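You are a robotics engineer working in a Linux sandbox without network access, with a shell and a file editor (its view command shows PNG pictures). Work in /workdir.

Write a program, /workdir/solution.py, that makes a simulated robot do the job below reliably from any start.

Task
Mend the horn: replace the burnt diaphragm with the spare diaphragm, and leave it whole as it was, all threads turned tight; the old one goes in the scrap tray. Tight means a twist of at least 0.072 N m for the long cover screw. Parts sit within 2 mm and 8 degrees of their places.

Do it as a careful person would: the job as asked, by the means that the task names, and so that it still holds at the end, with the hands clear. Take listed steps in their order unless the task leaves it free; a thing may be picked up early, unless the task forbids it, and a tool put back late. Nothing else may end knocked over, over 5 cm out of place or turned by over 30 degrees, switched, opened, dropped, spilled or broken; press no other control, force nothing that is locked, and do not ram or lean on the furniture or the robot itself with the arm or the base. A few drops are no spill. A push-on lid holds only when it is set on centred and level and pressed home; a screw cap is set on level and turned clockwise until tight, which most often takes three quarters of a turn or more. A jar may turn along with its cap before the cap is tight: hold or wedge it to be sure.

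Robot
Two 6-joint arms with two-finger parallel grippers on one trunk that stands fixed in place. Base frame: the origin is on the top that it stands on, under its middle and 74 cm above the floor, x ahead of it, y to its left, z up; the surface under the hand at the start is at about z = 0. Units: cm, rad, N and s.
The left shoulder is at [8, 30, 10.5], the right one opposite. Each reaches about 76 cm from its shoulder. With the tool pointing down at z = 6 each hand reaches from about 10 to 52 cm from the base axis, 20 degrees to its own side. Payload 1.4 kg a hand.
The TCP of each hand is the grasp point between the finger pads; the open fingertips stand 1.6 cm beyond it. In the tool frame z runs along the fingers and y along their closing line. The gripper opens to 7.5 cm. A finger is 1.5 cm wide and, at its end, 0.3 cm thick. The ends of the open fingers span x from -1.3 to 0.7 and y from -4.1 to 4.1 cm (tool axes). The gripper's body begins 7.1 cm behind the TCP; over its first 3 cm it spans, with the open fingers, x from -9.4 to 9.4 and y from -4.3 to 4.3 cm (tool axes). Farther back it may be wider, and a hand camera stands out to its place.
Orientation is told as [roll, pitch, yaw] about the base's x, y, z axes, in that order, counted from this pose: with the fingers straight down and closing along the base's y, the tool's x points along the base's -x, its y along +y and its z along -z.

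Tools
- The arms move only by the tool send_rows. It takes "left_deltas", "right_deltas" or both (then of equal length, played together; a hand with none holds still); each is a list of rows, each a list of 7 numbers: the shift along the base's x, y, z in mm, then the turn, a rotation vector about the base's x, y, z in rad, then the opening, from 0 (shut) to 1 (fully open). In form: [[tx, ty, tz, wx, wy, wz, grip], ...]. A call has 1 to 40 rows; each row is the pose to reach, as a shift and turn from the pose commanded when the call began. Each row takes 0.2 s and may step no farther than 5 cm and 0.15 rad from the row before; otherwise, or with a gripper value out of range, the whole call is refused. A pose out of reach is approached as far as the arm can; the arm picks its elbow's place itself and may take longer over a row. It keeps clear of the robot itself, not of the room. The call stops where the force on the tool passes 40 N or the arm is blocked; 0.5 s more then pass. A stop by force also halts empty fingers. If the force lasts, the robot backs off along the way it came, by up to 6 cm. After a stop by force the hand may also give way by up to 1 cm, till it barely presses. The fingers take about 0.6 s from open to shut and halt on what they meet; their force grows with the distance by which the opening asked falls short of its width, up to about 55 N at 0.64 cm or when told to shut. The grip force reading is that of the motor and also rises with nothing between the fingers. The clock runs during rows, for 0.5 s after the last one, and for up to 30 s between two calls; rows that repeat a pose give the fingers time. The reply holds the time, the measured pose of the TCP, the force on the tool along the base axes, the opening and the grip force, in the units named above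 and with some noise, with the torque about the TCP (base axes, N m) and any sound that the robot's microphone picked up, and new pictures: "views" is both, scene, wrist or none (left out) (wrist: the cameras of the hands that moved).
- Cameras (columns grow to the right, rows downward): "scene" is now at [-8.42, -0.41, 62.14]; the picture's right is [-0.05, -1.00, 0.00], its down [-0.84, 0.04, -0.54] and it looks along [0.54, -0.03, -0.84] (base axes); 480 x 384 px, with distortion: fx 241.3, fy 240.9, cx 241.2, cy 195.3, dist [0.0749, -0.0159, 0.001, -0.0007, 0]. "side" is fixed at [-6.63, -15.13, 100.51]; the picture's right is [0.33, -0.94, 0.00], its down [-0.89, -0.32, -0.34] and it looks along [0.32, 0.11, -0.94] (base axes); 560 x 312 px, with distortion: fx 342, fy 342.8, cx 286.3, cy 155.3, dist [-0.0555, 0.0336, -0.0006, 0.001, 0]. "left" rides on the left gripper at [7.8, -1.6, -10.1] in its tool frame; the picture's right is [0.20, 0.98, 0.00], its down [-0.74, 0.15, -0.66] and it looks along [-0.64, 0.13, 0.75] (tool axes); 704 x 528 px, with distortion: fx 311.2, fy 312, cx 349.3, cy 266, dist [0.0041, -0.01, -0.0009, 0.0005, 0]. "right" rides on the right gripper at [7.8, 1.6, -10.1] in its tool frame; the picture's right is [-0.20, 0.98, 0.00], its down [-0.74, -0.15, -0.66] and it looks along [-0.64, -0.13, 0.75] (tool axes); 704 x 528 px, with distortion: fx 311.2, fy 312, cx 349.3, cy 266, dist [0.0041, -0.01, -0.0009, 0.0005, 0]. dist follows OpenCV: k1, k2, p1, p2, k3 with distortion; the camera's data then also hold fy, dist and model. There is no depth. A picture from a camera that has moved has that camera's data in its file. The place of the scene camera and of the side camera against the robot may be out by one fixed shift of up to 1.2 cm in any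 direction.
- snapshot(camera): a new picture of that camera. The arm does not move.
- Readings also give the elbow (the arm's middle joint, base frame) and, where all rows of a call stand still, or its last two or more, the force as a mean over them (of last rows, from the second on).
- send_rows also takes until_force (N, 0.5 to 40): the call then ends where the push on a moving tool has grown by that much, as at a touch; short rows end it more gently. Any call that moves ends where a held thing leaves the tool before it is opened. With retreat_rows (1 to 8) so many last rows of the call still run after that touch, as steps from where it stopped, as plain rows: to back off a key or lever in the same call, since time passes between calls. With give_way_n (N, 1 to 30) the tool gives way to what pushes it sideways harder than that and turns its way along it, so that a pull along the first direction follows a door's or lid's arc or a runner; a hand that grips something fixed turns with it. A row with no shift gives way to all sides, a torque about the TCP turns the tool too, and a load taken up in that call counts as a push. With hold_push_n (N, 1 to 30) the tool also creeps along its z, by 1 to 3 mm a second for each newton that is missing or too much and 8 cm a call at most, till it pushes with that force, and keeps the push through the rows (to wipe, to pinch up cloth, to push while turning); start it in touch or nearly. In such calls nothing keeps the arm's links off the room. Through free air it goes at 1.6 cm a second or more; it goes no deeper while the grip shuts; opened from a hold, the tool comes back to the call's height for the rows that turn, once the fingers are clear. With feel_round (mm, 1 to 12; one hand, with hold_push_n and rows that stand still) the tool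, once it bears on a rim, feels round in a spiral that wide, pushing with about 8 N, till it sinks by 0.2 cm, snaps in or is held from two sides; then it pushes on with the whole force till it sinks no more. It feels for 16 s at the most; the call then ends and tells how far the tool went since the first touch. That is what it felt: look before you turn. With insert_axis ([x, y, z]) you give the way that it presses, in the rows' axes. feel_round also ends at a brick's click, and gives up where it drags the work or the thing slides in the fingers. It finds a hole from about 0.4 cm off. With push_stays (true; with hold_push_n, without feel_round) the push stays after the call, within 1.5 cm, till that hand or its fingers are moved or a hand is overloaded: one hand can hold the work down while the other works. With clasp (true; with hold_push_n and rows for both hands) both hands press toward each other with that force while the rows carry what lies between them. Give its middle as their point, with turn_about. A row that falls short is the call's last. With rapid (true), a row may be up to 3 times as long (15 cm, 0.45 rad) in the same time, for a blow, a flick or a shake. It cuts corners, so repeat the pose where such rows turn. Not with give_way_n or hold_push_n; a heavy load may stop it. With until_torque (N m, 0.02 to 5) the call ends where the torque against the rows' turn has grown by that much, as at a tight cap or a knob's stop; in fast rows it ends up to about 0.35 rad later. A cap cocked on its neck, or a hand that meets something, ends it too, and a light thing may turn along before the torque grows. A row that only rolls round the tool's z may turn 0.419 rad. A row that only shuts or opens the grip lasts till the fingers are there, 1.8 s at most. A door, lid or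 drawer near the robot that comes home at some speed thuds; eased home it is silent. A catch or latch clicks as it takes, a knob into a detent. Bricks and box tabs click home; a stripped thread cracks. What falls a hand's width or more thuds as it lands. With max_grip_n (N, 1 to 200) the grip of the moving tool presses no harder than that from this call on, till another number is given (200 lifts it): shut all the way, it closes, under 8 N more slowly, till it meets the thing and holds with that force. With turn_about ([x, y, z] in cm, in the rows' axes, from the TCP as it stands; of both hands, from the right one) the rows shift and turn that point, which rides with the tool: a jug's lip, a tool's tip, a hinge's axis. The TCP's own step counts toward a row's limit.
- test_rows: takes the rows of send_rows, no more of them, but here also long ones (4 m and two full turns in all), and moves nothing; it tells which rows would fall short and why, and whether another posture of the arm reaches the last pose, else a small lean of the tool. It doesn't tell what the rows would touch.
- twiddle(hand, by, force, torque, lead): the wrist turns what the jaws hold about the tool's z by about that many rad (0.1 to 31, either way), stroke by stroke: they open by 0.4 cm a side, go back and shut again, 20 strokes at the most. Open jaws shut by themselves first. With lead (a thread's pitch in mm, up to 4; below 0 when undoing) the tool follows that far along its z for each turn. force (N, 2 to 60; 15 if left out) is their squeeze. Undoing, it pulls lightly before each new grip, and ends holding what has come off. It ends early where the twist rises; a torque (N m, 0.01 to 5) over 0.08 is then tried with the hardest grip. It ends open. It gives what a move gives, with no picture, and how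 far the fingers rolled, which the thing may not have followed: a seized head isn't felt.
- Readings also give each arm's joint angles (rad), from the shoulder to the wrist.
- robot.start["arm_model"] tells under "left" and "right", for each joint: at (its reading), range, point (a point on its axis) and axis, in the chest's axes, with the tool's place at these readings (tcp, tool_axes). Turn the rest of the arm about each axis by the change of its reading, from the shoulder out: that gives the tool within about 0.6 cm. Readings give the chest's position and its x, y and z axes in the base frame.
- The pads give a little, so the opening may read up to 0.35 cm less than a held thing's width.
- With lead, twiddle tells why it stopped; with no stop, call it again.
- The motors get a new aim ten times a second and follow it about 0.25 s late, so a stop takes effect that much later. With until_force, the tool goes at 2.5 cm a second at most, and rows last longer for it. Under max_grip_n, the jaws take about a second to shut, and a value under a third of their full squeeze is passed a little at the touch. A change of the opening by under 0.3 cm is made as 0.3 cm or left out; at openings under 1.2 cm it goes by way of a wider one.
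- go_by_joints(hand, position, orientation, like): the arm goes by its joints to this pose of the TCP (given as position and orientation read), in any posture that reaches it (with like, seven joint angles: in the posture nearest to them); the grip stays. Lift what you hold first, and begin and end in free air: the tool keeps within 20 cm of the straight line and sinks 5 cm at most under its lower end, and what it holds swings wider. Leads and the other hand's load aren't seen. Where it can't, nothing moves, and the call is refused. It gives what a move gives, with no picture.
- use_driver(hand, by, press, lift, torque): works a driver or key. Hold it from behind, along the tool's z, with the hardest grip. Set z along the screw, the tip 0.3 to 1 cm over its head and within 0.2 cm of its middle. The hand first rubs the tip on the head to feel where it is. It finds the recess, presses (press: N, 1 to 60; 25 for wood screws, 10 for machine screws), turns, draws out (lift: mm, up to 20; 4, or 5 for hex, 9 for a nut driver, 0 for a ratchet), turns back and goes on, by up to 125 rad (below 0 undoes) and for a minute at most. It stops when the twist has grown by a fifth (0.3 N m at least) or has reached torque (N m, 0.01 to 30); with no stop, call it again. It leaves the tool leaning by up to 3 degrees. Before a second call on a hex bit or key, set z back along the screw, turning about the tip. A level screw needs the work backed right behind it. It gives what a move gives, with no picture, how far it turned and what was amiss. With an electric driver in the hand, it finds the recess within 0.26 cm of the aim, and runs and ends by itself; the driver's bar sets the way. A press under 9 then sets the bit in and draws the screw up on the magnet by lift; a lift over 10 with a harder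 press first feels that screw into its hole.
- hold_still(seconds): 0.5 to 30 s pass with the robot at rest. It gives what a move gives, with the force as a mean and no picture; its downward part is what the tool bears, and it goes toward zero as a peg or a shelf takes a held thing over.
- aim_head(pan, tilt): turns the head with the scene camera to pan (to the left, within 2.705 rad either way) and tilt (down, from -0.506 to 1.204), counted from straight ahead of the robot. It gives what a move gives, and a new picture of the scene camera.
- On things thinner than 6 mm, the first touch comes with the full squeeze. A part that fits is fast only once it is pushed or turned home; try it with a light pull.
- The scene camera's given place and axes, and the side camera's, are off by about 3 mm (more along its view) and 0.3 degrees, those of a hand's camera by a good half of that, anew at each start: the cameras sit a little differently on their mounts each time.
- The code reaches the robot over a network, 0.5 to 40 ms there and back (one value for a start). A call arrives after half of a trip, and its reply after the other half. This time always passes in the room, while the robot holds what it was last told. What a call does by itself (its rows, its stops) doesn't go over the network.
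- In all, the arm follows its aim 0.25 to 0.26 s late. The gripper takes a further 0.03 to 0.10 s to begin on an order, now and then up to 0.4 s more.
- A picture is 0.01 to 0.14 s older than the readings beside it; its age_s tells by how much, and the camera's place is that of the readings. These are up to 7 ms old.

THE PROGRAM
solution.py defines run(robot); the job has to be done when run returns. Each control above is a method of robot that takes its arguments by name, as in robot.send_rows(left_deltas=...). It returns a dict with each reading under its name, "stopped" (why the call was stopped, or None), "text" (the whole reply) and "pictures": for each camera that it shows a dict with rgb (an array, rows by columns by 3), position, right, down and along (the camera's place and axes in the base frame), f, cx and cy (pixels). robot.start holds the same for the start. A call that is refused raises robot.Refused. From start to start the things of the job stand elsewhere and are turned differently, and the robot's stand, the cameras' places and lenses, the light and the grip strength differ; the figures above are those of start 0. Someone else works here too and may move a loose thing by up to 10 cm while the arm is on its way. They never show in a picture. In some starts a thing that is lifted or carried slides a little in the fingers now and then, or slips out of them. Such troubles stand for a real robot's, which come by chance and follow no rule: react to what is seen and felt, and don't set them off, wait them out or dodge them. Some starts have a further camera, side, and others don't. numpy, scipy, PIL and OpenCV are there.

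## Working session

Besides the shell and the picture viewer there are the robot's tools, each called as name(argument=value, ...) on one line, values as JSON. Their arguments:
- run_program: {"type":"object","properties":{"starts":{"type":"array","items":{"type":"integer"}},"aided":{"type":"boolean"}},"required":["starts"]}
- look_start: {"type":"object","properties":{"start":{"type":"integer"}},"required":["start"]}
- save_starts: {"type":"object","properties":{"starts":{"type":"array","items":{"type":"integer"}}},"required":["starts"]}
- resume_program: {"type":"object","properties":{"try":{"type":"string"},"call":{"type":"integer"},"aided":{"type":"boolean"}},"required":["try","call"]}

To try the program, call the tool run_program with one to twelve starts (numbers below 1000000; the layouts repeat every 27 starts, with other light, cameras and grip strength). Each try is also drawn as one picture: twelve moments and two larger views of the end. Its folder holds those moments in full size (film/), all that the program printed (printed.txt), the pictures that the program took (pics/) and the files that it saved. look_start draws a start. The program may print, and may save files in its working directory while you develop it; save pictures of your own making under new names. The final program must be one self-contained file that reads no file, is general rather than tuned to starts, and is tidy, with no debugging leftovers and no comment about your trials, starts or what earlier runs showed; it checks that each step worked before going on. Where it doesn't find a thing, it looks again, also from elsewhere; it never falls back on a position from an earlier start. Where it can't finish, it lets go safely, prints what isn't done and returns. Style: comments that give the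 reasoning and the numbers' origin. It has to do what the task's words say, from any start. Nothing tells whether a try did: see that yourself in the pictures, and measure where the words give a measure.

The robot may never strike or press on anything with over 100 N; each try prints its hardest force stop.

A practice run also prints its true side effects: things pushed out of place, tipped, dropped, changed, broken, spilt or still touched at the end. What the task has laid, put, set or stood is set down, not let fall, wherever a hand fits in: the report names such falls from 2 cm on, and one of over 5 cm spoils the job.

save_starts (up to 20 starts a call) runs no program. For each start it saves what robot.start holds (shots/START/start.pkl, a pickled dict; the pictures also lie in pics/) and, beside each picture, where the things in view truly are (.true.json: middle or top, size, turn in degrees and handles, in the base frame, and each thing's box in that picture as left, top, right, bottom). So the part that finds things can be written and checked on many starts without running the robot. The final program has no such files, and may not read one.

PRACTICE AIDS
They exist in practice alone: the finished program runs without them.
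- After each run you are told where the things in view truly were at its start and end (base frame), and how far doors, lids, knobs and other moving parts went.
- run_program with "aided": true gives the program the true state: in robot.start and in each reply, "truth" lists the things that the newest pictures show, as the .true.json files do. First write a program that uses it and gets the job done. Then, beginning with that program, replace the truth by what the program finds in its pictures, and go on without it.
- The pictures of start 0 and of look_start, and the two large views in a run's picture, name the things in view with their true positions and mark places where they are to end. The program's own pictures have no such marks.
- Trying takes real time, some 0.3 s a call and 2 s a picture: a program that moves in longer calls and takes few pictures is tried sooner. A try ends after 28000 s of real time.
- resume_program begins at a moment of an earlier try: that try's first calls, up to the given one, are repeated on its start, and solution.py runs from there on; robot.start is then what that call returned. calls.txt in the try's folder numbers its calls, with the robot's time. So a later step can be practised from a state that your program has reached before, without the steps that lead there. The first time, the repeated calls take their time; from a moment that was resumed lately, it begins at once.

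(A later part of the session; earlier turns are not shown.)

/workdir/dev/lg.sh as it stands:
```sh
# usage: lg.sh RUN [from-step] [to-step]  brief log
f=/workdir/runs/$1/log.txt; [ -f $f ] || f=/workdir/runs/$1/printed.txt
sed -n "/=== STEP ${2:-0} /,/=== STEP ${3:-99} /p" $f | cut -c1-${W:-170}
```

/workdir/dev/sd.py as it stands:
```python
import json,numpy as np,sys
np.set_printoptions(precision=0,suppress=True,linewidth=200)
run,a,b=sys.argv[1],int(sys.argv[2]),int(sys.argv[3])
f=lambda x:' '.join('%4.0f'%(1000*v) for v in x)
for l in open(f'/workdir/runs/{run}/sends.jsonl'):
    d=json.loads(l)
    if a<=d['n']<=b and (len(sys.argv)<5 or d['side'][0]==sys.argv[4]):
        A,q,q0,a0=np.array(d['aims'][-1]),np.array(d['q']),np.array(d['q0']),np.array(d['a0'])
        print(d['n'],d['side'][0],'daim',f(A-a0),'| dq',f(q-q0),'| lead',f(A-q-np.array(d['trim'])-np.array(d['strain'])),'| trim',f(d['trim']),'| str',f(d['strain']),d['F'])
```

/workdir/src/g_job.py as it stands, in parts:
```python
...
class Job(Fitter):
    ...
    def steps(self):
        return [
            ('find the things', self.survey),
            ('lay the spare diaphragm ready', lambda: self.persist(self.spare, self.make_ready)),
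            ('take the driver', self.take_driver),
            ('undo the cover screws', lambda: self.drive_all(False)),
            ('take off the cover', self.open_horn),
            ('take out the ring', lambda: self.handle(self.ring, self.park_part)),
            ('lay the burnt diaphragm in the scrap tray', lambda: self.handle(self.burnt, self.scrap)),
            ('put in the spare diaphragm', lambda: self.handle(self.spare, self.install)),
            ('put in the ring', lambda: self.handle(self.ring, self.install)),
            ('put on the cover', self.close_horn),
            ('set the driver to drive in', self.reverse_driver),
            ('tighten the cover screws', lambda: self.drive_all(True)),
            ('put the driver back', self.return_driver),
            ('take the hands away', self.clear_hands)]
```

```bash
cd /workdir; W=150 bash dev/lg.sh 064_start64 7 99 | sed 's/ sd \[[^]]*\]//; s/  */ /g; s/ F \[[^]]*\]//; s/diaphragm/d/; s/step //' | head -150
```

```text
=== STEP 7 put in the spare d call 251 t 432.9 real 900
> inspect(spare d, left) #251 t433
 = search(view, spare d) True [ 16.84 -10.6 0. ] yaw -20 ERR [-12.6 1. 0. ] mm yaw -6 tilt 0
 TURN again
 . 253 l spare d 0.90/154 [ 0.1 -0.1 2.3 -0.1 0.3 -0. ] ERR [-12.5 1. 2. ] mm yaw -0 tilt 0
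> install(spare d) #253 t438
 > pick(spare d, left h-1.05 t0.60) #253 t438
 = left.grip(7.50) None at [ 16.69 -10.42 7.37] w 7.45 calls 1
 . 256 l spare d 0.87/144 [ 0.8 -1.2 1.2 -0.2 0.3 -0.1] ERR [-12.4 0.9 2.2] mm yaw -0 tilt 0
 . 258 l spare d 0.83/126 [-0.4 0. -0.3 0.2 0.1 -0. ] ERR [-12.5 1. 2.1] mm yaw -0 tilt 0
 . 260 l spare d 0.73/113 [-0.5 -0.3 0.1 0. 0. -0.1] ERR [-12.6 0.9 2.1] mm yaw -0 tilt 0
 = left.settle([16.68 -9.96 2.58], (0.15,0.15,0.10), 0.03) True at [16.67 -9.97 2.57] w 7.45 calls 1
 = left.grip(0) None at [ 16.69 -10.04 2.61] w 5.34 calls 3
 = left.dip(3) -0.12 at [ 16.84 -10.56 5.74] w 5.34 calls 3
 . 268 l spare d 0.91/112 [ 0.2 -0.2 0.3 -0.2 -0.1 -0.1] ERR [-12.6 0.4 3.1] mm yaw 1 tilt 5
 < pick True
 > seat(spare d) #268 t462
 > line_up(spare d) #268 t462
 . 270 l spare d 0.85/105 [-0.2 0.3 0.1 0.4 0.1 0.1] ERR [-8.7 2.4 0.9] mm yaw 0 tilt 6
 . 270 l horn 1.00/146 [-1.3 0.4 0.3 -0. 0.1 -0. ] ERR [-8.9 2.9 -0.3] mm yaw 0 tilt 0
 . 272 l spare d 0.91/80 [ 0. -0.1 -0. 0.2 -0.1 0.1] ERR [-9. 1.6 0.9] mm yaw 0 tilt 3
 . 272 l horn 0.98/173 [-1.1 -0.7 0.3 0. 0. -0.1] ERR [-8.9 2.8 -0.4] mm yaw 0 tilt 0
 . 274 l spare d 0.85/67 [-0.2 0.2 0.1 0.1 0.1 0.1] ERR [-8. 2.7 1.1] mm yaw 0 tilt 2
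 . 274 l horn 0.94/189 [ 0.3 0.2 0.1 0. -0. -0. ] ERR [-8.9 2.8 -0.4] mm yaw 0 tilt 0
 = left.settle([ 31.62 -14.14 10.85], (0.06,0.06,0.12), 0.01, [0.87 0.03 2.25]) True at [ 31.59 -14.14 10.85] w 5.34 calls 2
 . 277 l horn 0.95/171 [ 0.1 -0. 0.2 -0. -0. 0. ] ERR [-8.9 2.8 -0.4] mm yaw 0 tilt 0
 . 277 l spare d 0.87/68 [-0. -0.1 -0. 0. -0. -0.1] ERR [-7.9 2.5 0.8] mm yaw 0 tilt 1
 < line_up True
 = left.dip(-0.73, [0.87 0.03 2.25]) 0.02 at [ 31.68 -14.2 10.12] w 5.34 calls 3
 = left.grip(7.50) None at [ 31.66 -14.23 10.3 ] w 7.45 calls 1
 = left.dip(3) -0.18 at [ 31.69 -14.21 13.58] w 7.45 calls 3
 . 285 l horn 0.95/125 [ 0.2 -0.3 1.2 -0.1 -0. -0.1] ERR [-8.9 2.9 -0.3] mm yaw 0 tilt 0
 . 285 l spare d 0.85/80 [-0. 0. 0.2 0.5 0.1 -0.1] ERR [-8.6 2.9 0.4] mm yaw 0 tilt 0
 = left.grip(7.50) None at [ 31.7 -14.21 13.4 ] w 7.45 calls 1
 = sits(spare d) True [-0. 0. 0.2 0.5 0.1 -0.1]
 < seat True
< install True
=== STEP 8 put in the ring call 286 t 492.2 real 1018
> inspect(ring, left) #286 t492
 . 288 l ring 0.59/132 [-1.6 2.7 -2.4 0.5 0.3 -0. ] ERR [-12.3 7.3 -0.5] mm yaw 2 tilt 0
> install(ring) #288 t499
 > pick(ring, left h-1.25 t0.60) #288 t499
 = left.grip(7.50) None at [32.76 27.61 7.21] w 7.45 calls 1
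 . 291 l ring 0.56/127 [ 0.4 -1.7 1.2 -0.2 -0.1 -0.1] ERR [-12.1 7.2 -0.5] mm yaw 2 tilt 0
 . 293 l ring 0.59/133 [-0.1 0.3 -0.3 0.1 0. -0. ] ERR [-12.1 7.2 -0.5] mm yaw 2 tilt 0
 . 295 l ring 0.73/162 [-0. 0.1 -0.3 0.2 0.1 -0. ] ERR [-12.1 7.3 -0.5] mm yaw 2 tilt 0
 = left.settle([31.45 27.62 2.09], (0.15,0.15,0.10), 0.03) True at [31.54 27.64 2.11] w 7.45 calls 3
 = left.grip(0) None at [31.52 27.63 2.1 ] w 5.50 calls 3
 = left.dip(3) -0.02 at [32.51 27.62 5.24] w 5.50 calls 2
 . 304 l ring 0.85/161 [ 0.3 0.5 0.3 0.3 -0.2 0. ] ERR [-12.5 7.7 -0. ] mm yaw 2 tilt 7
 < pick True
 > seat(ring) #304 t521
 > line_up(ring) #304 t521
 . 306 l ring 0.75/142 [-0.1 0.7 0.2 0.5 0. -0. ] ERR [-7. 3.3 2.7] mm yaw 2 tilt 6
 . 306 l horn 0.97/73 [ 1. -0.3 1.5 -0.2 -0.1 0.1] ERR [-8.9 2.9 -0.3] mm yaw 0 tilt 0
 . 308 l ring 0.72/133 [ 0. -0.4 -0.1 -0.3 0.1 0. ] ERR [-7.5 4.1 0.6] mm yaw 1 tilt 4
 . 308 l horn 0.98/123 [ 0.3 0.3 -0.2 0. 0.1 0. ] ERR [-8.9 2.9 -0.3] mm yaw 0 tilt 0
 . 310 l ring 0.76/136 [-0.1 0.1 -0.2 0.3 0.2 0. ] ERR [-9. 3.8 0.5] mm yaw 1 tilt 1
 . 310 l horn 0.98/161 [-0.3 0. 0. 0.1 0. -0.1] ERR [-8.9 2.8 -0.3] mm yaw 0 tilt 0
 = left.settle([ 31.76 -14.1 11.58], (0.06,0.06,0.12), 0.01, [0.72 0.01 2.02]) True at [ 31.76 -14.07 11.5 ] w 5.50 calls 2
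 . 313 l horn 0.98/197 [-0.2 -0.3 0.4 0. -0. -0.1] ERR [-8.9 2.8 -0.3] mm yaw 0 tilt 0
 . 313 l ring 0.79/130 [ 0. 0.1 0. -0. -0.1 -0. ] ERR [-8.5 3. 0.8] mm yaw 1 tilt 1
 < line_up True
 = left.dip(-0.48, [0.73 0.02 2.01]) 0.06 at [ 31.81 -14.08 11.12] w 5.50 calls 3
 = left.grip(7.50) None at [ 31.66 -14.24 11.27] w 7.49 calls 1
 ## 319 heard: thud, thud
 ## 320 heard: thud, thud
 = left.dip(3) 0.13 at [ 31.62 -14.17 14.27] w 7.49 calls 3
 . 321 l horn 0.97/107 [ 1.4 0.3 1.3 -0.1 0. 0.1] ERR [-10. 2.9 -0.3] mm yaw 0 tilt 0
 X 321 l ring 0.25/44 [-1.3 0.3 -0.3 -0.8 0.1 0. ] 
 = left.grip(7.50) None at [ 31.48 -14.23 14.1 ] w 7.49 calls 1
 < seat False
< install False
> inspect(horn, left) #322 t549
 . 324 l horn 1.00/235 [ 0.5 0.3 -0.7 0.1 -0.1 0. ] ERR [-9.9 2.8 -0.3] mm yaw 0 tilt 0
> install(ring) #324 t552
 > pick(ring, left h-1.05 t0.60) #324 t552
 = left.grip(7.50) None at [ 31.55 -14.03 16.44] w 7.49 calls 1
 . 327 l horn 1.00/52 [-0.2 0.1 0.1 -0. -0. -0. ] ERR [-9.9 2.8 -0.3] mm yaw 0 tilt 0
 X 327 l ring 0.22/31 [-2.4 2.7 -5.1 0.3 -1.1 0. ] 
 = left.dip(3) -0.05 at [ 31.42 -13.65 19.61] w 7.49 calls 3
 = left.grip(7.50) None at [ 31.39 -13.59 19.56] w 7.49 calls 1
 < pick False
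< install False
> inspect(horn, left) #331 t563
 . 333 l horn 1.00/233 [-0.2 -0. -0.1 0. -0.1 -0. ] ERR [-9.9 2.8 -0.3] mm yaw 0 tilt 0
> install(ring) #333 t566
 > pick(ring, left h-1.05 t0.60) #333 t566
 = left.grip(7.50) None at [ 31.46 -13.88 16.39] w 7.49 calls 1
 . 336 l horn 0.99/66 [ 0.3 0.1 0.1 -0. 0. 0. ] ERR [-10. 2.8 -0.3] mm yaw 0 tilt 0
 .M 336 l ring 0.41/51 [-6.6 5.3 -7.7 -5.7 0.2 0. ] 
 . 338 l horn 1.00/196 [-0.3 -0.3 0.7 -0.1 -0. -0.1] ERR [-9.9 2.7 -0.3] mm yaw 0 tilt 0
 X 338 l ring 0.19/22 [ 0.3 -0.1 -0.4 0. -0.1 0.1] 
 = left.dip(3) 0.10 at [ 30.9 -13.13 14.82] w 7.49 calls 3
 = left.grip(7.50) None at [ 30.87 -13.08 14.57] w 7.49 calls 1
 < pick False
< install False
> inspect(horn, left) #342 t579
 . 344 l horn 1.00/231 [-0. 0.6 -0.8 0.1 -0. 0. ] ERR [-9.9 2.7 -0.3] mm yaw 0 tilt 0
> install(ring) #344 t582
 > pick(ring, left h-0.95 t0.60) #344 t582
 = left.grip(7.50) None at [ 30.79 -13.19 15.37] w 7.49 calls 1
 . 347 l horn 1.00/115 [ 0.2 -0.4 0.3 -0.1 -0. -0. ] ERR [-9.9 2.7 -0.3] mm yaw 0 tilt 0
 X 347 l ring 0.25/27 [ 0.1 0.1 -0.5 -0.2 -0.1 -0.1] 
 = left.dip(3) 0.07 at [ 30.67 -12.87 18.34] w 7.49 calls 3
 = left.grip(7.50) None at [ 30.67 -12.9 18.29] w 7.49 calls 1
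 < pick False
< install False
> inspect(horn, left) #351 t592
 . 353 l horn 1.00/232 [-0.4 0.1 -0.1 0. 0. -0. ] ERR [-9.9 2.7 -0.3] mm yaw 0 tilt 0
> install(ring) #353 t595
 > pick(ring, left h-1.25 t0.60) #353 t595
 = left.grip(7.50) None at [ 31.02 -13.03 15.48] w 7.49 calls 1
 . 356 l horn 0.99/92 [-0.1 -0.3 0. -0. 0.1 -0. ] ERR [-9.9 2.7 -0.4] mm yaw 0 tilt 0
 .M 356 l ring 0.45/54 [ 1.1 3.2 -0.3 -0.7 -0.4 -0. ] 
 . 358 l horn 0.99/199 [ 1. 0.9 -0.5 0. 0.1 0.1] ERR [-9.9 2.8 -0.3] mm yaw 0 tilt 0
 .M 358 l ring 0.54/56 [ 2.5 6.9 -1.9 0. 0. 0. ] 
 . 360 l horn 0.96/185 [-0.5 -0. -0. 0. 0. -0.2] ERR [-9.9 2.8 -0.3] mm yaw 0 tilt 0
 . 360 l ring 0.34/36 [-0.3 -0. -0.1 0.1 0.1 -1.9] 
 = left.settle([ 31.41 -12.37 9.93], (0.15,0.15,0.10), 0.03) True at [ 31.41 -12.36 9.91] w 7.49 calls 1
 = left.grip(0) None at [ 31.63 -12.23 9.97] w 0.00 calls 4
 = left.grip(7.50) None at [ 31.62 -12.32 10.05] w 7.49 calls 1
 = left.dip(3) 0.03 at [ 31.63 -12.29 13.08] w 7.49 calls 2
 = left.grip(7.50) None at [ 31.59 -12.32 13.14] w 7.49 calls 1
 < pick False
< install False
> inspect(horn, left) #369 t618
 . 371 l horn 1.00/221 [ 0.2 -0.4 0.4 -0. -0.1 0. ] ERR [-8.9 2.8 -0.3] mm yaw 0 tilt 0
> install(ring) #371 t621
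 > pick(ring, left h-1.25 t0.60) #371 t621
 = left.grip(7.50) None at [ 31.29 -12.08 14.85] w 7.49 calls 1
 . 374 l horn 0.99/129 [ 0. -0.2 0.4 -0. 0.1 -0. ] ERR [-8.9 2.9 -0.3] mm yaw 0 tilt 0
 .M 374 l ring 0.44/60 [ 1.6 -1.4 1.3 -2.4 -0.8 0.1] 
 . 376 l horn 0.96/195 [-0.2 0.4 -0.6 0.1 0. -0.1] ERR [-8.9 2.9 -0.3] mm yaw 0 tilt 0
 .M 376 l ring 0.52/51 [-1.1 3.8 -1.4 2.2 1.3 -0. ] 
 . 378 l horn 0.95/192 [ 0.4 0.3 0.1 0. 0. -0. ] ERR [-8.9 2.9 -0.3] mm yaw 0 tilt 0
 . 378 l ring 0.33/34 [-0.2 -0.2 0.4 -0. -0.2 -0.3] 
 = left.settle([ 31.46 -12.13 9.9 ], (0.15,0.15,0.10), 0.03) True at [ 31.49 -12.2 10.01] w 7.49 calls 7
 = left.grip(0) None at [ 31.38 -12.24 10.07] w 0.04 calls 4
 = left.grip(7.50) None at [ 31.32 -12.25 10.09] w 7.49 calls 1
 = left.dip(3) 0.02 at [ 31.31 -12.26 13.18] w 7.49 calls 3
 = left.grip(7.50) None at [ 31.3 -12.22 13.2 ] w 7.49 calls 1
 < pick False
< install False
> inspect(horn, left) #394 t650
 . 396 l horn 1.00/217 [-0.1 -0.2 0.1 -0. -0.1 0. ] ERR [-8.9 2.9 -0.3] mm yaw 0 tilt 0
> install(ring) #396 t653
 > pick(ring, left h-0.85 t0.60) #396 t653
 = left.grip(7.50) None at [ 30.98 -12.03 14.64] w 7.49 calls 1
 . 399 l horn 0.98/131 [ 1.1 0.3 0.2 -0.1 0. 0. ] ERR [-9. 2.9 -0.3] mm yaw 0 tilt 0
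```

```bash
cd /workdir/dev; cat raw.py | head -30; sed -n 313,323p ../runs/064_start64/calls.txt | cut -c1-220; python sd.py 064_start64 313 321 l 2>&1 | cut -c1-200 | head -40
```

```text
from harness import *
# raw.py RUN x0 y0 x1 y1 fitname... : crops of raw pictures
run=glob.glob('/workdir/runs/%s*'%sys.argv[1])[0]; x0,y0,x1,y1=map(int,sys.argv[2:6]); ims=[]
for p in sys.argv[6:]:
    f=sorted(glob.glob(f'{run}/fits/{p}*.pkl'))[0]; d=pickle.load(open(f,'rb'))
    g=sorted((x for x in glob.glob(run+'/pics/*.png') if not os.path.basename(x).startswith('000')),key=lambda x:int(os.path.basename(x).split('_')[0]))[d['pic']['k']]
    ims.append(cv2.imread(g)[y0:y1,x0:x1])
c=min(len(ims),3); sheet(ims,'/workdir/v/a.png',c,1600//max(c,2),sys.argv[6:])
313 538.3 s send_rows
314 539.8 s send_rows
315 540.7 s send_rows
316 541.6 s send_rows
317 542.8 s send_rows
318 544.9 s send_rows
319 546.0 s send_rows
320 546.9 s send_rows
321 547.6 s send_rows
322 549.4 s send_rows
323 551.6 s send_rows
313 l daim    0    0    0    0    0    0 | dq    0   -1    0   -1   -1   -0 | lead   -4    8    4   -6   -6    2 | trim    3   -1   -3   -1    2   -1 | str   -0   -2   -1   -4   -0    0 [-0.6, -0.1, 0
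314 l daim    2   10   -4    6    6   -2 | dq    0    2    0   -0    1   -1 | lead   -1   15   -0    0   -1    1 | trim    3   -1   -3   -1    2   -1 | str   -0   -2   -1   -4   -0    0 [-1.8, 3.0, -1
315 l daim    3    5   -0    0   -1    1 | dq    0    5   -0   -0    0    2 | lead    1   15   -0    1   -3    1 | trim    3   -1   -3   -1    2   -1 | str   -0   -2   -1   -4   -0    0 [-0.6, 0.8, 0.
316 l daim    1    2    0    0   -0   -2 | dq    0    1   -1    1    0    0 | lead    2   17    2    0   -3   -1 | trim    3   -1   -3   -1    2   -1 | str   -0   -2   -1   -4   -0    0 [-0.5, 1.4, -0
317 l daim    1  -15   -0    3    4    1 | dq    1    1   -4    2   -8    2 | lead    1   -1    4   -2    8   -2 | trim    3   -1   -3   -1    2   -1 | str    0    0    0    0    0    0 [-1.4, 2.7, -1
318 l daim    2  -62   -4    2   -8    2 | dq    0  -42   -6    4   -1   -1 | lead    3  -21    6   -4    1    1 | trim    3   -1   -3   -1    2   -1 | str    0    0    0    0    0    0 [0.6, -1.5, -0
319 l daim   -0  -13    6   -4    1    1 | dq    0  -13    2   -3    1    0 | lead    2  -21   11   -5    0    1 | trim    3   -1   -3   -1    2   -1 | str    0    0    0    0    0    0 [2.6, -3.8, 1.
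320 l daim   -0   -5   -2    3   -1   -0 | dq    0   -2   -1    1   -1   -0 | lead    2  -23   10   -4   -0    1 | trim    3   -1   -3   -1    2   -1 | str    0    0    0    0    0    0 [1.1, -2.0, -0
321 l daim    0    0    0    0    0    0 | dq    0    0    0    0    0    0 | lead    2  -23   10   -4   -0    1 | trim    3   -1   -3   -1    2   -1 | str    0    0    0    0    0    0 [0.8, -1.1, 0.
```

```bash
cd /workdir/dev; python raw.py 064_start64 100 60 604 460 285_spare 310_ring 313_ring 321_ring 324_horn; cat ../runs/064_start64/printed.txt | head -30 | cut -c1-300
```

```text
[end] -0.2
FAILED put in the ring GiveUp('the ring could not be moved')
['main_', '<lambda>', 'handle', 'persist']
X 5 M 5 pick False 6 seat False 1 sink 3 run_driver 3 hunt 0
```

View /workdir/v/a.png

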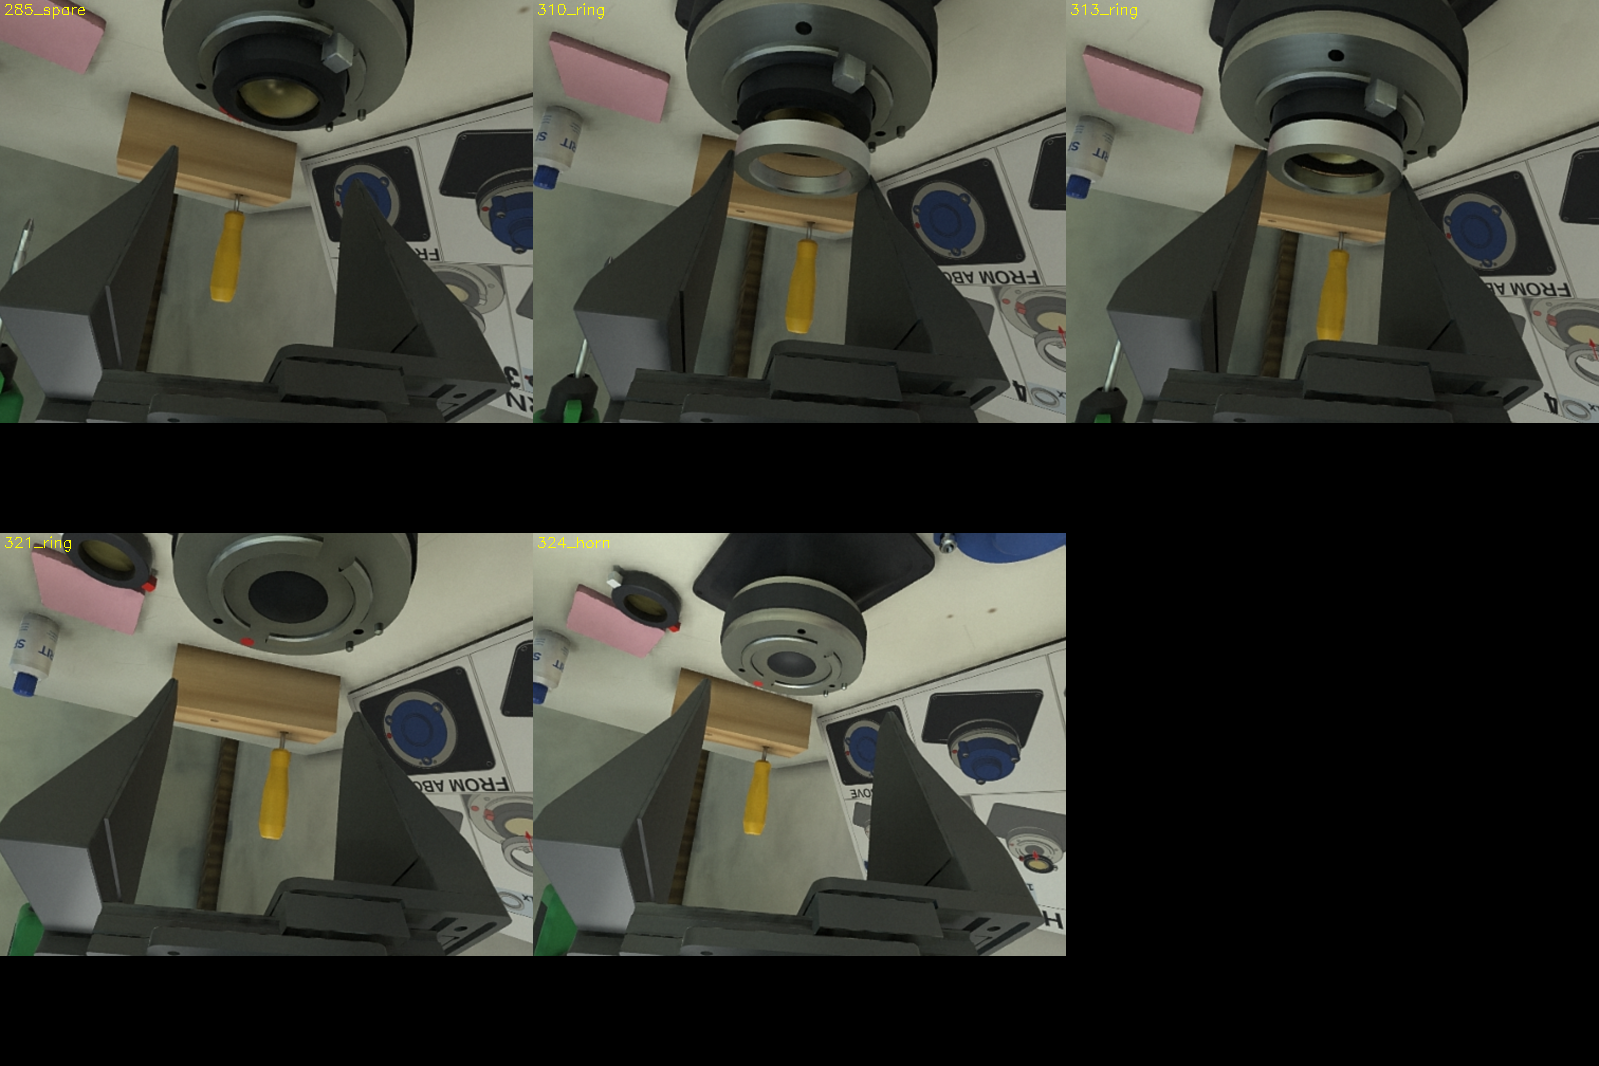

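```bash
cd /workdir; cat > dev/exp_look.py <<'E'
import numpy as np, cv2
def show(o,names):
    for t in o.get('truth') or []:
        if any(n in t['name'] for n in names): print('  ',o['t'],t['name'][:22],t.get('centre'),t.get('yaw'),t.get('tilt'))
def run(robot,cam='left',n=4,names=('ring','spare'),wait=.5):
    for k in range(n):
        o=robot.snapshot(camera=cam); show(o,names)
        if k<n-1:
            o=robot.hold_still(seconds=wait); print([l for l in o['text'].split('\n') if 'heard' in l])
E
cat > solution.py <<'E'
import sys; sys.path.insert(0,'/workdir/dev')
import exp_look
def run(robot): exp_look.run(robot,n=6)
E
```

```text
(no output)
```

resume_program(try="064_start64", call=317, aided=true)

```text
start 64: the program crashed; ended at 543 s after 1 calls; force stops 0; side effects: hn new is still touched; hn drivers power is still touched; picture: runs/065_start64/film.png
truly, at the start (base frame, cm): spare diaphragm middle [47.8, -8.3, 0.8], turned 86.0 degrees; blue driver cover middle [33.2, -15.0, 9.8], turned -90.0 degrees; long cover screw middle [36.9, -15.0, 9.0], turned -90.0 degrees; scrap top [33.8, 13.0, 0.4], turned -90.0 degrees; speaker horn middle [32.8, -15.0, 4.2], turned -90.0 degrees; cross screwdriver middle [45.6, -37.6, 10.1], turned 15.0 degrees; way bar (green end pushed in: it drives in; red: o middle [37.5, -39.2, 10.8], slid to -0.5 (shut -0.5, open 0.5); electric cross screwdriver middle [37.6, -39.7, 15.9], turned 15.0 degrees; tool block middle [41.7, -38.7, 3.5], turned 15.0 degrees; electric cross screwdriver shaft middle [37.6, -39.8, 5.5], turned to 0.1 degrees (shut 0.0, open 360.0); scrap tray middle [33.8, 13.0, 1.5], turned -90.0 degrees; pink packing pad middle [23.3, -33.0, 0.4], turned -90.0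 degrees; leaflet middle [63.2, -15.0, 13.3], turned -90.0 degrees; spirit bottle middle [18.3, -43.0, 4.1], turned -91.0 degrees; screw block middle [21.8, 1.0, 1.3], turned -90.0 degrees
truly, at the end (base frame, cm): spare diaphragm middle [31.8, -17.4, 10.2], turned -43.0 degrees; clamping ring middle [32.4, -36.4, 2.8], turned 16.0 degrees; blue driver cover middle [36.8, -0.6, 2.0], turned -76.0 degrees; burnt diaphragm middle [34.2, 12.8, 1.2], turned -62.0 degrees; scrap top [33.8, 13.0, 0.4], turned -90.0 degrees; electric cross screwdriver middle [25.6, -32.9, 29.7], turned -8.0 degrees; way bar (green end pushed in: it drives in; red: o middle [25.8, -32.4, 24.7], slid to -0.5 (shut -0.5, open 0.5); speaker horn middle [32.9, -15.0, 4.2], turned -90.0 degrees; electric cross screwdriver shaft middle [25.9, -32.9, 19.4], turned to 14490.1 degrees (shut 0.0, open 360.0); screw block middle [21.8, 1.0, 1.3], turned -90.0 degrees; pink packing pad middle [23.3, -33.0, 0.4], turned -90.0 degrees; cross screwdriver middle [45.6, -37.6, 10.1], turned 15.0 degrees; tool block middle [41.7, -38.7, 3.5], turned 15.0 degrees; scrap tray middle [33.8, 13.0, 1.5], turned -90.0 degrees; spirit bottle middle [18.3, -43.0, 4.1], turned -91.0 degrees; leaflet middle [63.2, -15.0, 13.3], turned -90.0 degrees
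truly, parts that move: way bar (green end pushed in: it drives in; red: o slides from -5 (shut) to 5 (open) mm: -5 at the start, -5 to -5 on the way, -5 at the end; electric cross screwdriver shaft turns from 0 (shut) to 360 (open) degrees: 0.1 at the start, 0.1 to 14490.1 on the way, 14490.1 at the end
Traceback (most recent call last):
  File "solution.py", line 3, in run
    def run(robot): exp_look.run(robot,n=6)
                    ~~~~~~~~~~~~^^^^^^^^^^^
  File "/workdir/dev/exp_look.py", line 7, in run
    o=robot.snapshot(camera=cam); show(o,names)
                                  ~~~~^^^^^^^^^
  File "/workdir/dev/exp_look.py", line 4, in show
    if any(n in t['name'] for n in names): print('  ',o['t'],t['name'][:22],t.get('centre'),t.get('yaw'),t.get('tilt'))
                                                      ~^^^^^
KeyError: 't'
```

```bash
cd /workdir; cat > dev/exp_look.py <<'E'
import numpy as np, cv2
def show(o,names):
    for t in o.get('truth') or []:
        if any(n in t['name'] for n in names): print('  ',t['name'][:22],t.get('centre'),t.get('yaw'),t.get('tilt'))
def run(robot,cam='left',names=('ring','spare')):
    o=robot.snapshot(camera=cam); show(o,names)
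    for g in (5.5,5.9,6.4,7,7.5):
        o=robot.send_rows(left_deltas=[[0,0,0,0,0,0,g/7.5]]*2,views='wrist'); print(g,o['left_gripper_width'],o['left_ft_force'],o['left_position'],[l for l in o['text'].split('\n') if 'heard' in l]); show(o,names)
E
cat > solution.py <<'E'
import sys; sys.path.insert(0,'/workdir/dev')
import exp_look
def run(robot): exp_look.run(robot)
E
```

```text
(no output)
```

resume_program(try="064_start64", call=316, aided=true)

```text
start 64: the program ran to its end; ended at 547 s after 6 calls; force stops 0; side effects: hn drivers power is still touched; picture: runs/066_start64/film.png
truly, at the start (base frame, cm): spare diaphragm middle [47.8, -8.3, 0.8], turned 86.0 degrees; blue driver cover middle [33.2, -15.0, 9.8], turned -90.0 degrees; long cover screw middle [36.9, -15.0, 9.0], turned -90.0 degrees; scrap top [33.8, 13.0, 0.4], turned -90.0 degrees; speaker horn middle [32.8, -15.0, 4.2], turned -90.0 degrees; cross screwdriver middle [45.6, -37.6, 10.1], turned 15.0 degrees; way bar (green end pushed in: it drives in; red: o middle [37.5, -39.2, 10.8], slid to -0.5 (shut -0.5, open 0.5); electric cross screwdriver middle [37.6, -39.7, 15.9], turned 15.0 degrees; tool block middle [41.7, -38.7, 3.5], turned 15.0 degrees; electric cross screwdriver shaft middle [37.6, -39.8, 5.5], turned to 0.1 degrees (shut 0.0, open 360.0); scrap tray middle [33.8, 13.0, 1.5], turned -90.0 degrees; pink packing pad middle [23.3, -33.0, 0.4], turned -90.0 degrees; leaflet middle [63.2, -15.0, 13.3], turned -90.0 degrees; spirit bottle middle [18.3, -43.0, 4.1], turned -91.0 degrees; screw block middle [21.8, 1.0, 1.3], turned -90.0 degrees
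truly, at the end (base frame, cm): spare diaphragm middle [32.8, -15.0, 8.6], turned -90.0 degrees; clamping ring middle [32.9, -15.0, 9.5], turned -91.0 degrees; blue driver cover middle [36.8, -0.6, 2.0], turned -76.0 degrees; burnt diaphragm middle [34.2, 12.8, 1.2], turned -62.0 degrees; scrap top [33.8, 13.0, 0.4], turned -90.0 degrees; electric cross screwdriver middle [25.6, -32.9, 29.7], turned -8.0 degrees; way bar (green end pushed in: it drives in; red: o middle [25.8, -32.4, 24.7], slid to -0.5 (shut -0.5, open 0.5); speaker horn middle [32.8, -15.0, 4.2], turned -90.0 degrees; electric cross screwdriver shaft middle [25.9, -32.9, 19.4], turned to 14490.1 degrees (shut 0.0, open 360.0); screw block middle [21.8, 1.0, 1.3], turned -90.0 degrees; pink packing pad middle [23.3, -33.0, 0.4], turned -90.0 degrees; cross screwdriver middle [45.6, -37.6, 10.1], turned 15.0 degrees; tool block middle [41.7, -38.7, 3.5], turned 15.0 degrees; scrap tray middle [33.8, 13.0, 1.5], turned -90.0 degrees; leaflet middle [63.2, -15.0, 13.3], turned -90.0 degrees; spirit bottle middle [18.3, -43.0, 4.1], turned -91.0 degrees
truly, parts that move: way bar (green end pushed in: it drives in; red: o slides from -5 (shut) to 5 (open) mm: -5 at the start, -5 to -5 on the way, -5 at the end; electric cross screwdriver shaft turns from 0 (shut) to 360 (open) degrees: 0.1 at the start, 0.1 to 14490.1 on the way, 14490.1 at the end
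   spare diaphragm [32.8, -15.0, 8.6] -90.0 0
   clamping ring [32.9, -15.0, 9.5] -91.0 0
5.5 5.5 [-0.9, 2.5, -0.1] [31.78, -15.78, 12.16] []
   spare diaphragm [32.8, -15.0, 8.6] -90.0 0
   clamping ring [32.9, -15.0, 9.5] -91.0 0
5.9 5.93 [-2.0, 3.6, -1.2] [31.8, -15.82, 12.1] []
   spare diaphragm [32.8, -15.0, 8.6] -90.0 0
   clamping ring [32.9, -15.0, 9.5] -91.0 0
6.4 6.4 [-0.1, 1.0, 0.7] [31.82, -15.81, 12.1] []
   spare diaphragm [32.8, -15.0, 8.6] -90.0 0
   clamping ring [32.9, -15.0, 9.5] -91.0 0
7 7.02 [-1.2, 1.6, -0.2] [31.84, -15.8, 12.1] []
   spare diaphragm [32.8, -15.0, 8.6] -90.0 0
   clamping ring [32.9, -15.0, 9.5] -91.0 0
7.5 7.49 [0.9, -0.6, 1.1] [31.93, -15.97, 12.03] []
   spare diaphragm [32.8, -15.0, 8.6] -90.0 0
   clamping ring [32.9, -15.0, 9.5] -91.0 0
```

```bash
cd /workdir; cat > dev/exp_look.py <<'E'
import numpy as np, cv2
def show(o,names):
    for t in o.get('truth') or []:
        if any(n in t['name'] for n in names): print('  ',t['name'][:22],t.get('centre'),t.get('yaw'),t.get('tilt'))
def run(robot,cam='left',names=('ring','spare')):
    for k in range(14):
        o=robot.send_rows(left_deltas=[[0,0,0,0,0,0,1]]*3,views='wrist'); print(k,o['left_gripper_width'],o['left_position'],[l for l in o['text'].split('\n') if 'heard' in l],[(t['centre'],t['yaw']) for t in o['truth'] if 'ring' in t['name']])
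        o=robot.send_rows(left_deltas=[[0,0,0,0,0,0,0]]*6,max_grip_n=15)
E
python - <<'E'
import json,numpy as np
for l in open('/workdir/runs/064_start64/sends.jsonl'):
    d=json.loads(l)
    if d['n'] in (316,317): print(d['n'],np.round((np.array(d['aims'])-d['a0'])*1e3,1),d['w'])
E
grep -c thud runs/06[0-4]_start*/log.txt | grep -v ':0'
```

```text
316 [[ 0.7  2.2  0.3  0.1 -0.2 -1.6]
 [ 0.7  2.2  0.3  0.1 -0.2 -1.6]] 5.5
317 [[  0.8 -14.8  -0.2   3.4   3.6   0.8]
 [  0.8 -14.8  -0.2   3.4   3.6   0.8]
 [  0.8 -14.8  -0.2   3.4   3.6   0.8]] 7.49
runs/064_start56/log.txt:1
runs/064_start64/log.txt:2
```

resume_program(try="064_start64", call=316, aided=true)

```text
start 64: the program ran to its end; ended at 647 s after 28 calls; force stops 0; side effects: hn drivers power is still touched; picture: runs/067_start64/film.png
truly, at the start (base frame, cm): spare diaphragm middle [47.8, -8.3, 0.8], turned 86.0 degrees; blue driver cover middle [33.2, -15.0, 9.8], turned -90.0 degrees; long cover screw middle [36.9, -15.0, 9.0], turned -90.0 degrees; scrap top [33.8, 13.0, 0.4], turned -90.0 degrees; speaker horn middle [32.8, -15.0, 4.2], turned -90.0 degrees; cross screwdriver middle [45.6, -37.6, 10.1], turned 15.0 degrees; way bar (green end pushed in: it drives in; red: o middle [37.5, -39.2, 10.8], slid to -0.5 (shut -0.5, open 0.5); electric cross screwdriver middle [37.6, -39.7, 15.9], turned 15.0 degrees; tool block middle [41.7, -38.7, 3.5], turned 15.0 degrees; electric cross screwdriver shaft middle [37.6, -39.8, 5.5], turned to 0.1 degrees (shut 0.0, open 360.0); scrap tray middle [33.8, 13.0, 1.5], turned -90.0 degrees; pink packing pad middle [23.3, -33.0, 0.4], turned -90.0 degrees; leaflet middle [63.2, -15.0, 13.3], turned -90.0 degrees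; spirit bottle middle [18.3, -43.0, 4.1], turned -91.0 degrees; screw block middle [21.8, 1.0, 1.3], turned -90.0 degrees
truly, at the end (base frame, cm): 
truly, parts that move: way bar (green end pushed in: it drives in; red: o slides from -5 (shut) to 5 (open) mm: -5 at the start, -5 to -5 on the way, -5 at the end; electric cross screwdriver shaft turns from 0 (shut) to 360 (open) degrees: 0.1 at the start, 0.1 to 14490.1 on the way, 14490.1 at the end
0 7.49 [31.67, -15.95, 12.24] [] [([38.8, -31.7, 0.8], 4.0)]
1 7.49 [31.62, -15.98, 12.61] [] []
2 7.49 [31.76, -15.99, 12.18] [] []
3 7.49 [31.77, -15.99, 12.17] [] []
4 7.45 [31.81, -15.96, 12.16] [] []
5 7.49 [31.8, -15.97, 12.16] [] []
6 7.49 [31.78, -15.98, 12.15] [] []
7 7.49 [31.78, -15.98, 12.15] [] []
8 7.49 [31.78, -15.98, 12.15] [] []
9 7.49 [31.78, -15.98, 12.15] [] []
10 7.49 [31.76, -15.99, 12.15] [] []
11 7.49 [31.78, -15.98, 12.15] [] []
12 7.49 [31.79, -15.98, 12.15] [] []
13 7.49 [31.77, -15.99, 12.15] [] []
```

```bash
cd /workdir; cat > dev/exp_look.py <<'E'
import numpy as np, cv2
def say(tag,o): print(tag,o['left_gripper_width'],o['left_finger_force'],o['left_position'],[l for l in o['text'].split('\n') if 'heard' in l],[(t['centre'],t['yaw']) for t in o.get('truth') or [] if 'ring' in t['name']])
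def run(robot,cam='left',names=('ring','spare')):
    say('look',robot.send_rows(left_deltas=[[0,0,0,0,0,0,0]]*3,views='wrist'))
    for k,g in enumerate((6.1,6.1,6.1,7.5,7.5,7.5)):
        say(g,robot.send_rows(left_deltas=[[0,0,0,0,0,0,g/7.5]]*3,views='wrist'))
        say('  shut',robot.send_rows(left_deltas=[[0,0,0,0,0,0,0]]*6,max_grip_n=15,views='wrist'))
E
```

```text
(no output)
```

resume_program(try="064_start64", call=316, aided=true)

```text
start 64: the program ran to its end; ended at 567 s after 13 calls; force stops 0; side effects: hn new is still touched; hn ring is still touched; hn drivers power is still touched; picture: runs/068_start64/film.png
truly, at the start (base frame, cm): spare diaphragm middle [47.8, -8.3, 0.8], turned 86.0 degrees; blue driver cover middle [33.2, -15.0, 9.8], turned -90.0 degrees; long cover screw middle [36.9, -15.0, 9.0], turned -90.0 degrees; scrap top [33.8, 13.0, 0.4], turned -90.0 degrees; speaker horn middle [32.8, -15.0, 4.2], turned -90.0 degrees; cross screwdriver middle [45.6, -37.6, 10.1], turned 15.0 degrees; way bar (green end pushed in: it drives in; red: o middle [37.5, -39.2, 10.8], slid to -0.5 (shut -0.5, open 0.5); electric cross screwdriver middle [37.6, -39.7, 15.9], turned 15.0 degrees; tool block middle [41.7, -38.7, 3.5], turned 15.0 degrees; electric cross screwdriver shaft middle [37.6, -39.8, 5.5], turned to 0.1 degrees (shut 0.0, open 360.0); scrap tray middle [33.8, 13.0, 1.5], turned -90.0 degrees; pink packing pad middle [23.3, -33.0, 0.4], turned -90.0 degrees; leaflet middle [63.2, -15.0, 13.3], turned -90.0 degrees; spirit bottle middle [18.3, -43.0, 4.1], turned -91.0 degrees; screw block middle [21.8, 1.0, 1.3], turned -90.0 degrees
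truly, at the end (base frame, cm): spare diaphragm middle [32.9, -15.0, 8.6], turned -91.0 degrees; clamping ring middle [32.9, -15.1, 9.5], turned -92.0 degrees; blue driver cover middle [36.8, -0.6, 2.0], turned -76.0 degrees; burnt diaphragm middle [34.2, 12.8, 1.2], turned -62.0 degrees; scrap top [33.8, 13.0, 0.4], turned -90.0 degrees; electric cross screwdriver middle [25.6, -32.9, 29.7], turned -8.0 degrees; way bar (green end pushed in: it drives in; red: o middle [25.8, -32.4, 24.7], slid to -0.5 (shut -0.5, open 0.5); speaker horn middle [32.8, -15.0, 4.2], turned -90.0 degrees; electric cross screwdriver shaft middle [25.9, -32.9, 19.4], turned to 14490.1 degrees (shut 0.0, open 360.0); screw block middle [21.8, 1.0, 1.3], turned -90.0 degrees; pink packing pad middle [23.3, -33.0, 0.4], turned -90.0 degrees; cross screwdriver middle [45.6, -37.6, 10.1], turned 15.0 degrees; tool block middle [41.7, -38.7, 3.5], turned 15.0 degrees; scrap tray middle [33.8, 13.0, 1.5], turned -90.0 degrees; leaflet middle [63.2, -15.0, 13.3], turned -90.0 degrees; spirit bottle middle [18.3, -43.0, 4.1], turned -91.0 degrees
truly, parts that move: way bar (green end pushed in: it drives in; red: o slides from -5 (shut) to 5 (open) mm: -5 at the start, -5 to -5 on the way, -5 at the end; electric cross screwdriver shaft turns from 0 (shut) to 360 (open) degrees: 0.1 at the start, 0.1 to 14490.1 on the way, 14490.1 at the end
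look 5.5 13.6 [31.78, -15.78, 12.16] [] [([32.9, -15.0, 9.5], -91.0)]
6.1 6.12 0.0 [31.81, -15.85, 12.07] [] [([32.9, -15.0, 9.5], -91.0)]
  shut 5.54 12.6 [31.87, -15.89, 12.02] [] [([32.9, -15.0, 9.5], -91.0)]
6.1 6.12 0.0 [31.84, -15.88, 12.01] [] [([32.9, -15.0, 9.5], -91.0)]
  shut 5.54 12.4 [31.88, -15.89, 12.01] [] [([32.9, -15.0, 9.5], -91.0)]
6.1 6.12 0.1 [31.92, -15.92, 12.05] [] [([32.9, -15.0, 9.5], -91.0)]
  shut 5.5 12.8 [31.85, -15.91, 12.01] [] [([32.9, -15.1, 9.5], -91.0)]
7.5 7.49 0.0 [31.83, -15.88, 11.98] [] [([32.9, -15.1, 9.5], -91.0)]
  shut 5.5 13.2 [31.9, -15.95, 11.97] [] [([32.9, -15.1, 9.5], -91.0)]
7.5 7.49 0.0 [31.86, -15.93, 12.0] [] [([32.9, -15.1, 9.5], -91.0)]
  shut 5.5 13.3 [31.89, -15.91, 12.01] [] [([32.9, -15.1, 9.5], -91.0)]
7.5 7.49 0.0 [31.86, -15.91, 11.83] [] [([32.9, -15.1, 9.5], -91.0)]
  shut 5.54 13.6 [31.83, -15.89, 11.77] [] [([32.9, -15.1, 9.5], -92.0)]
```

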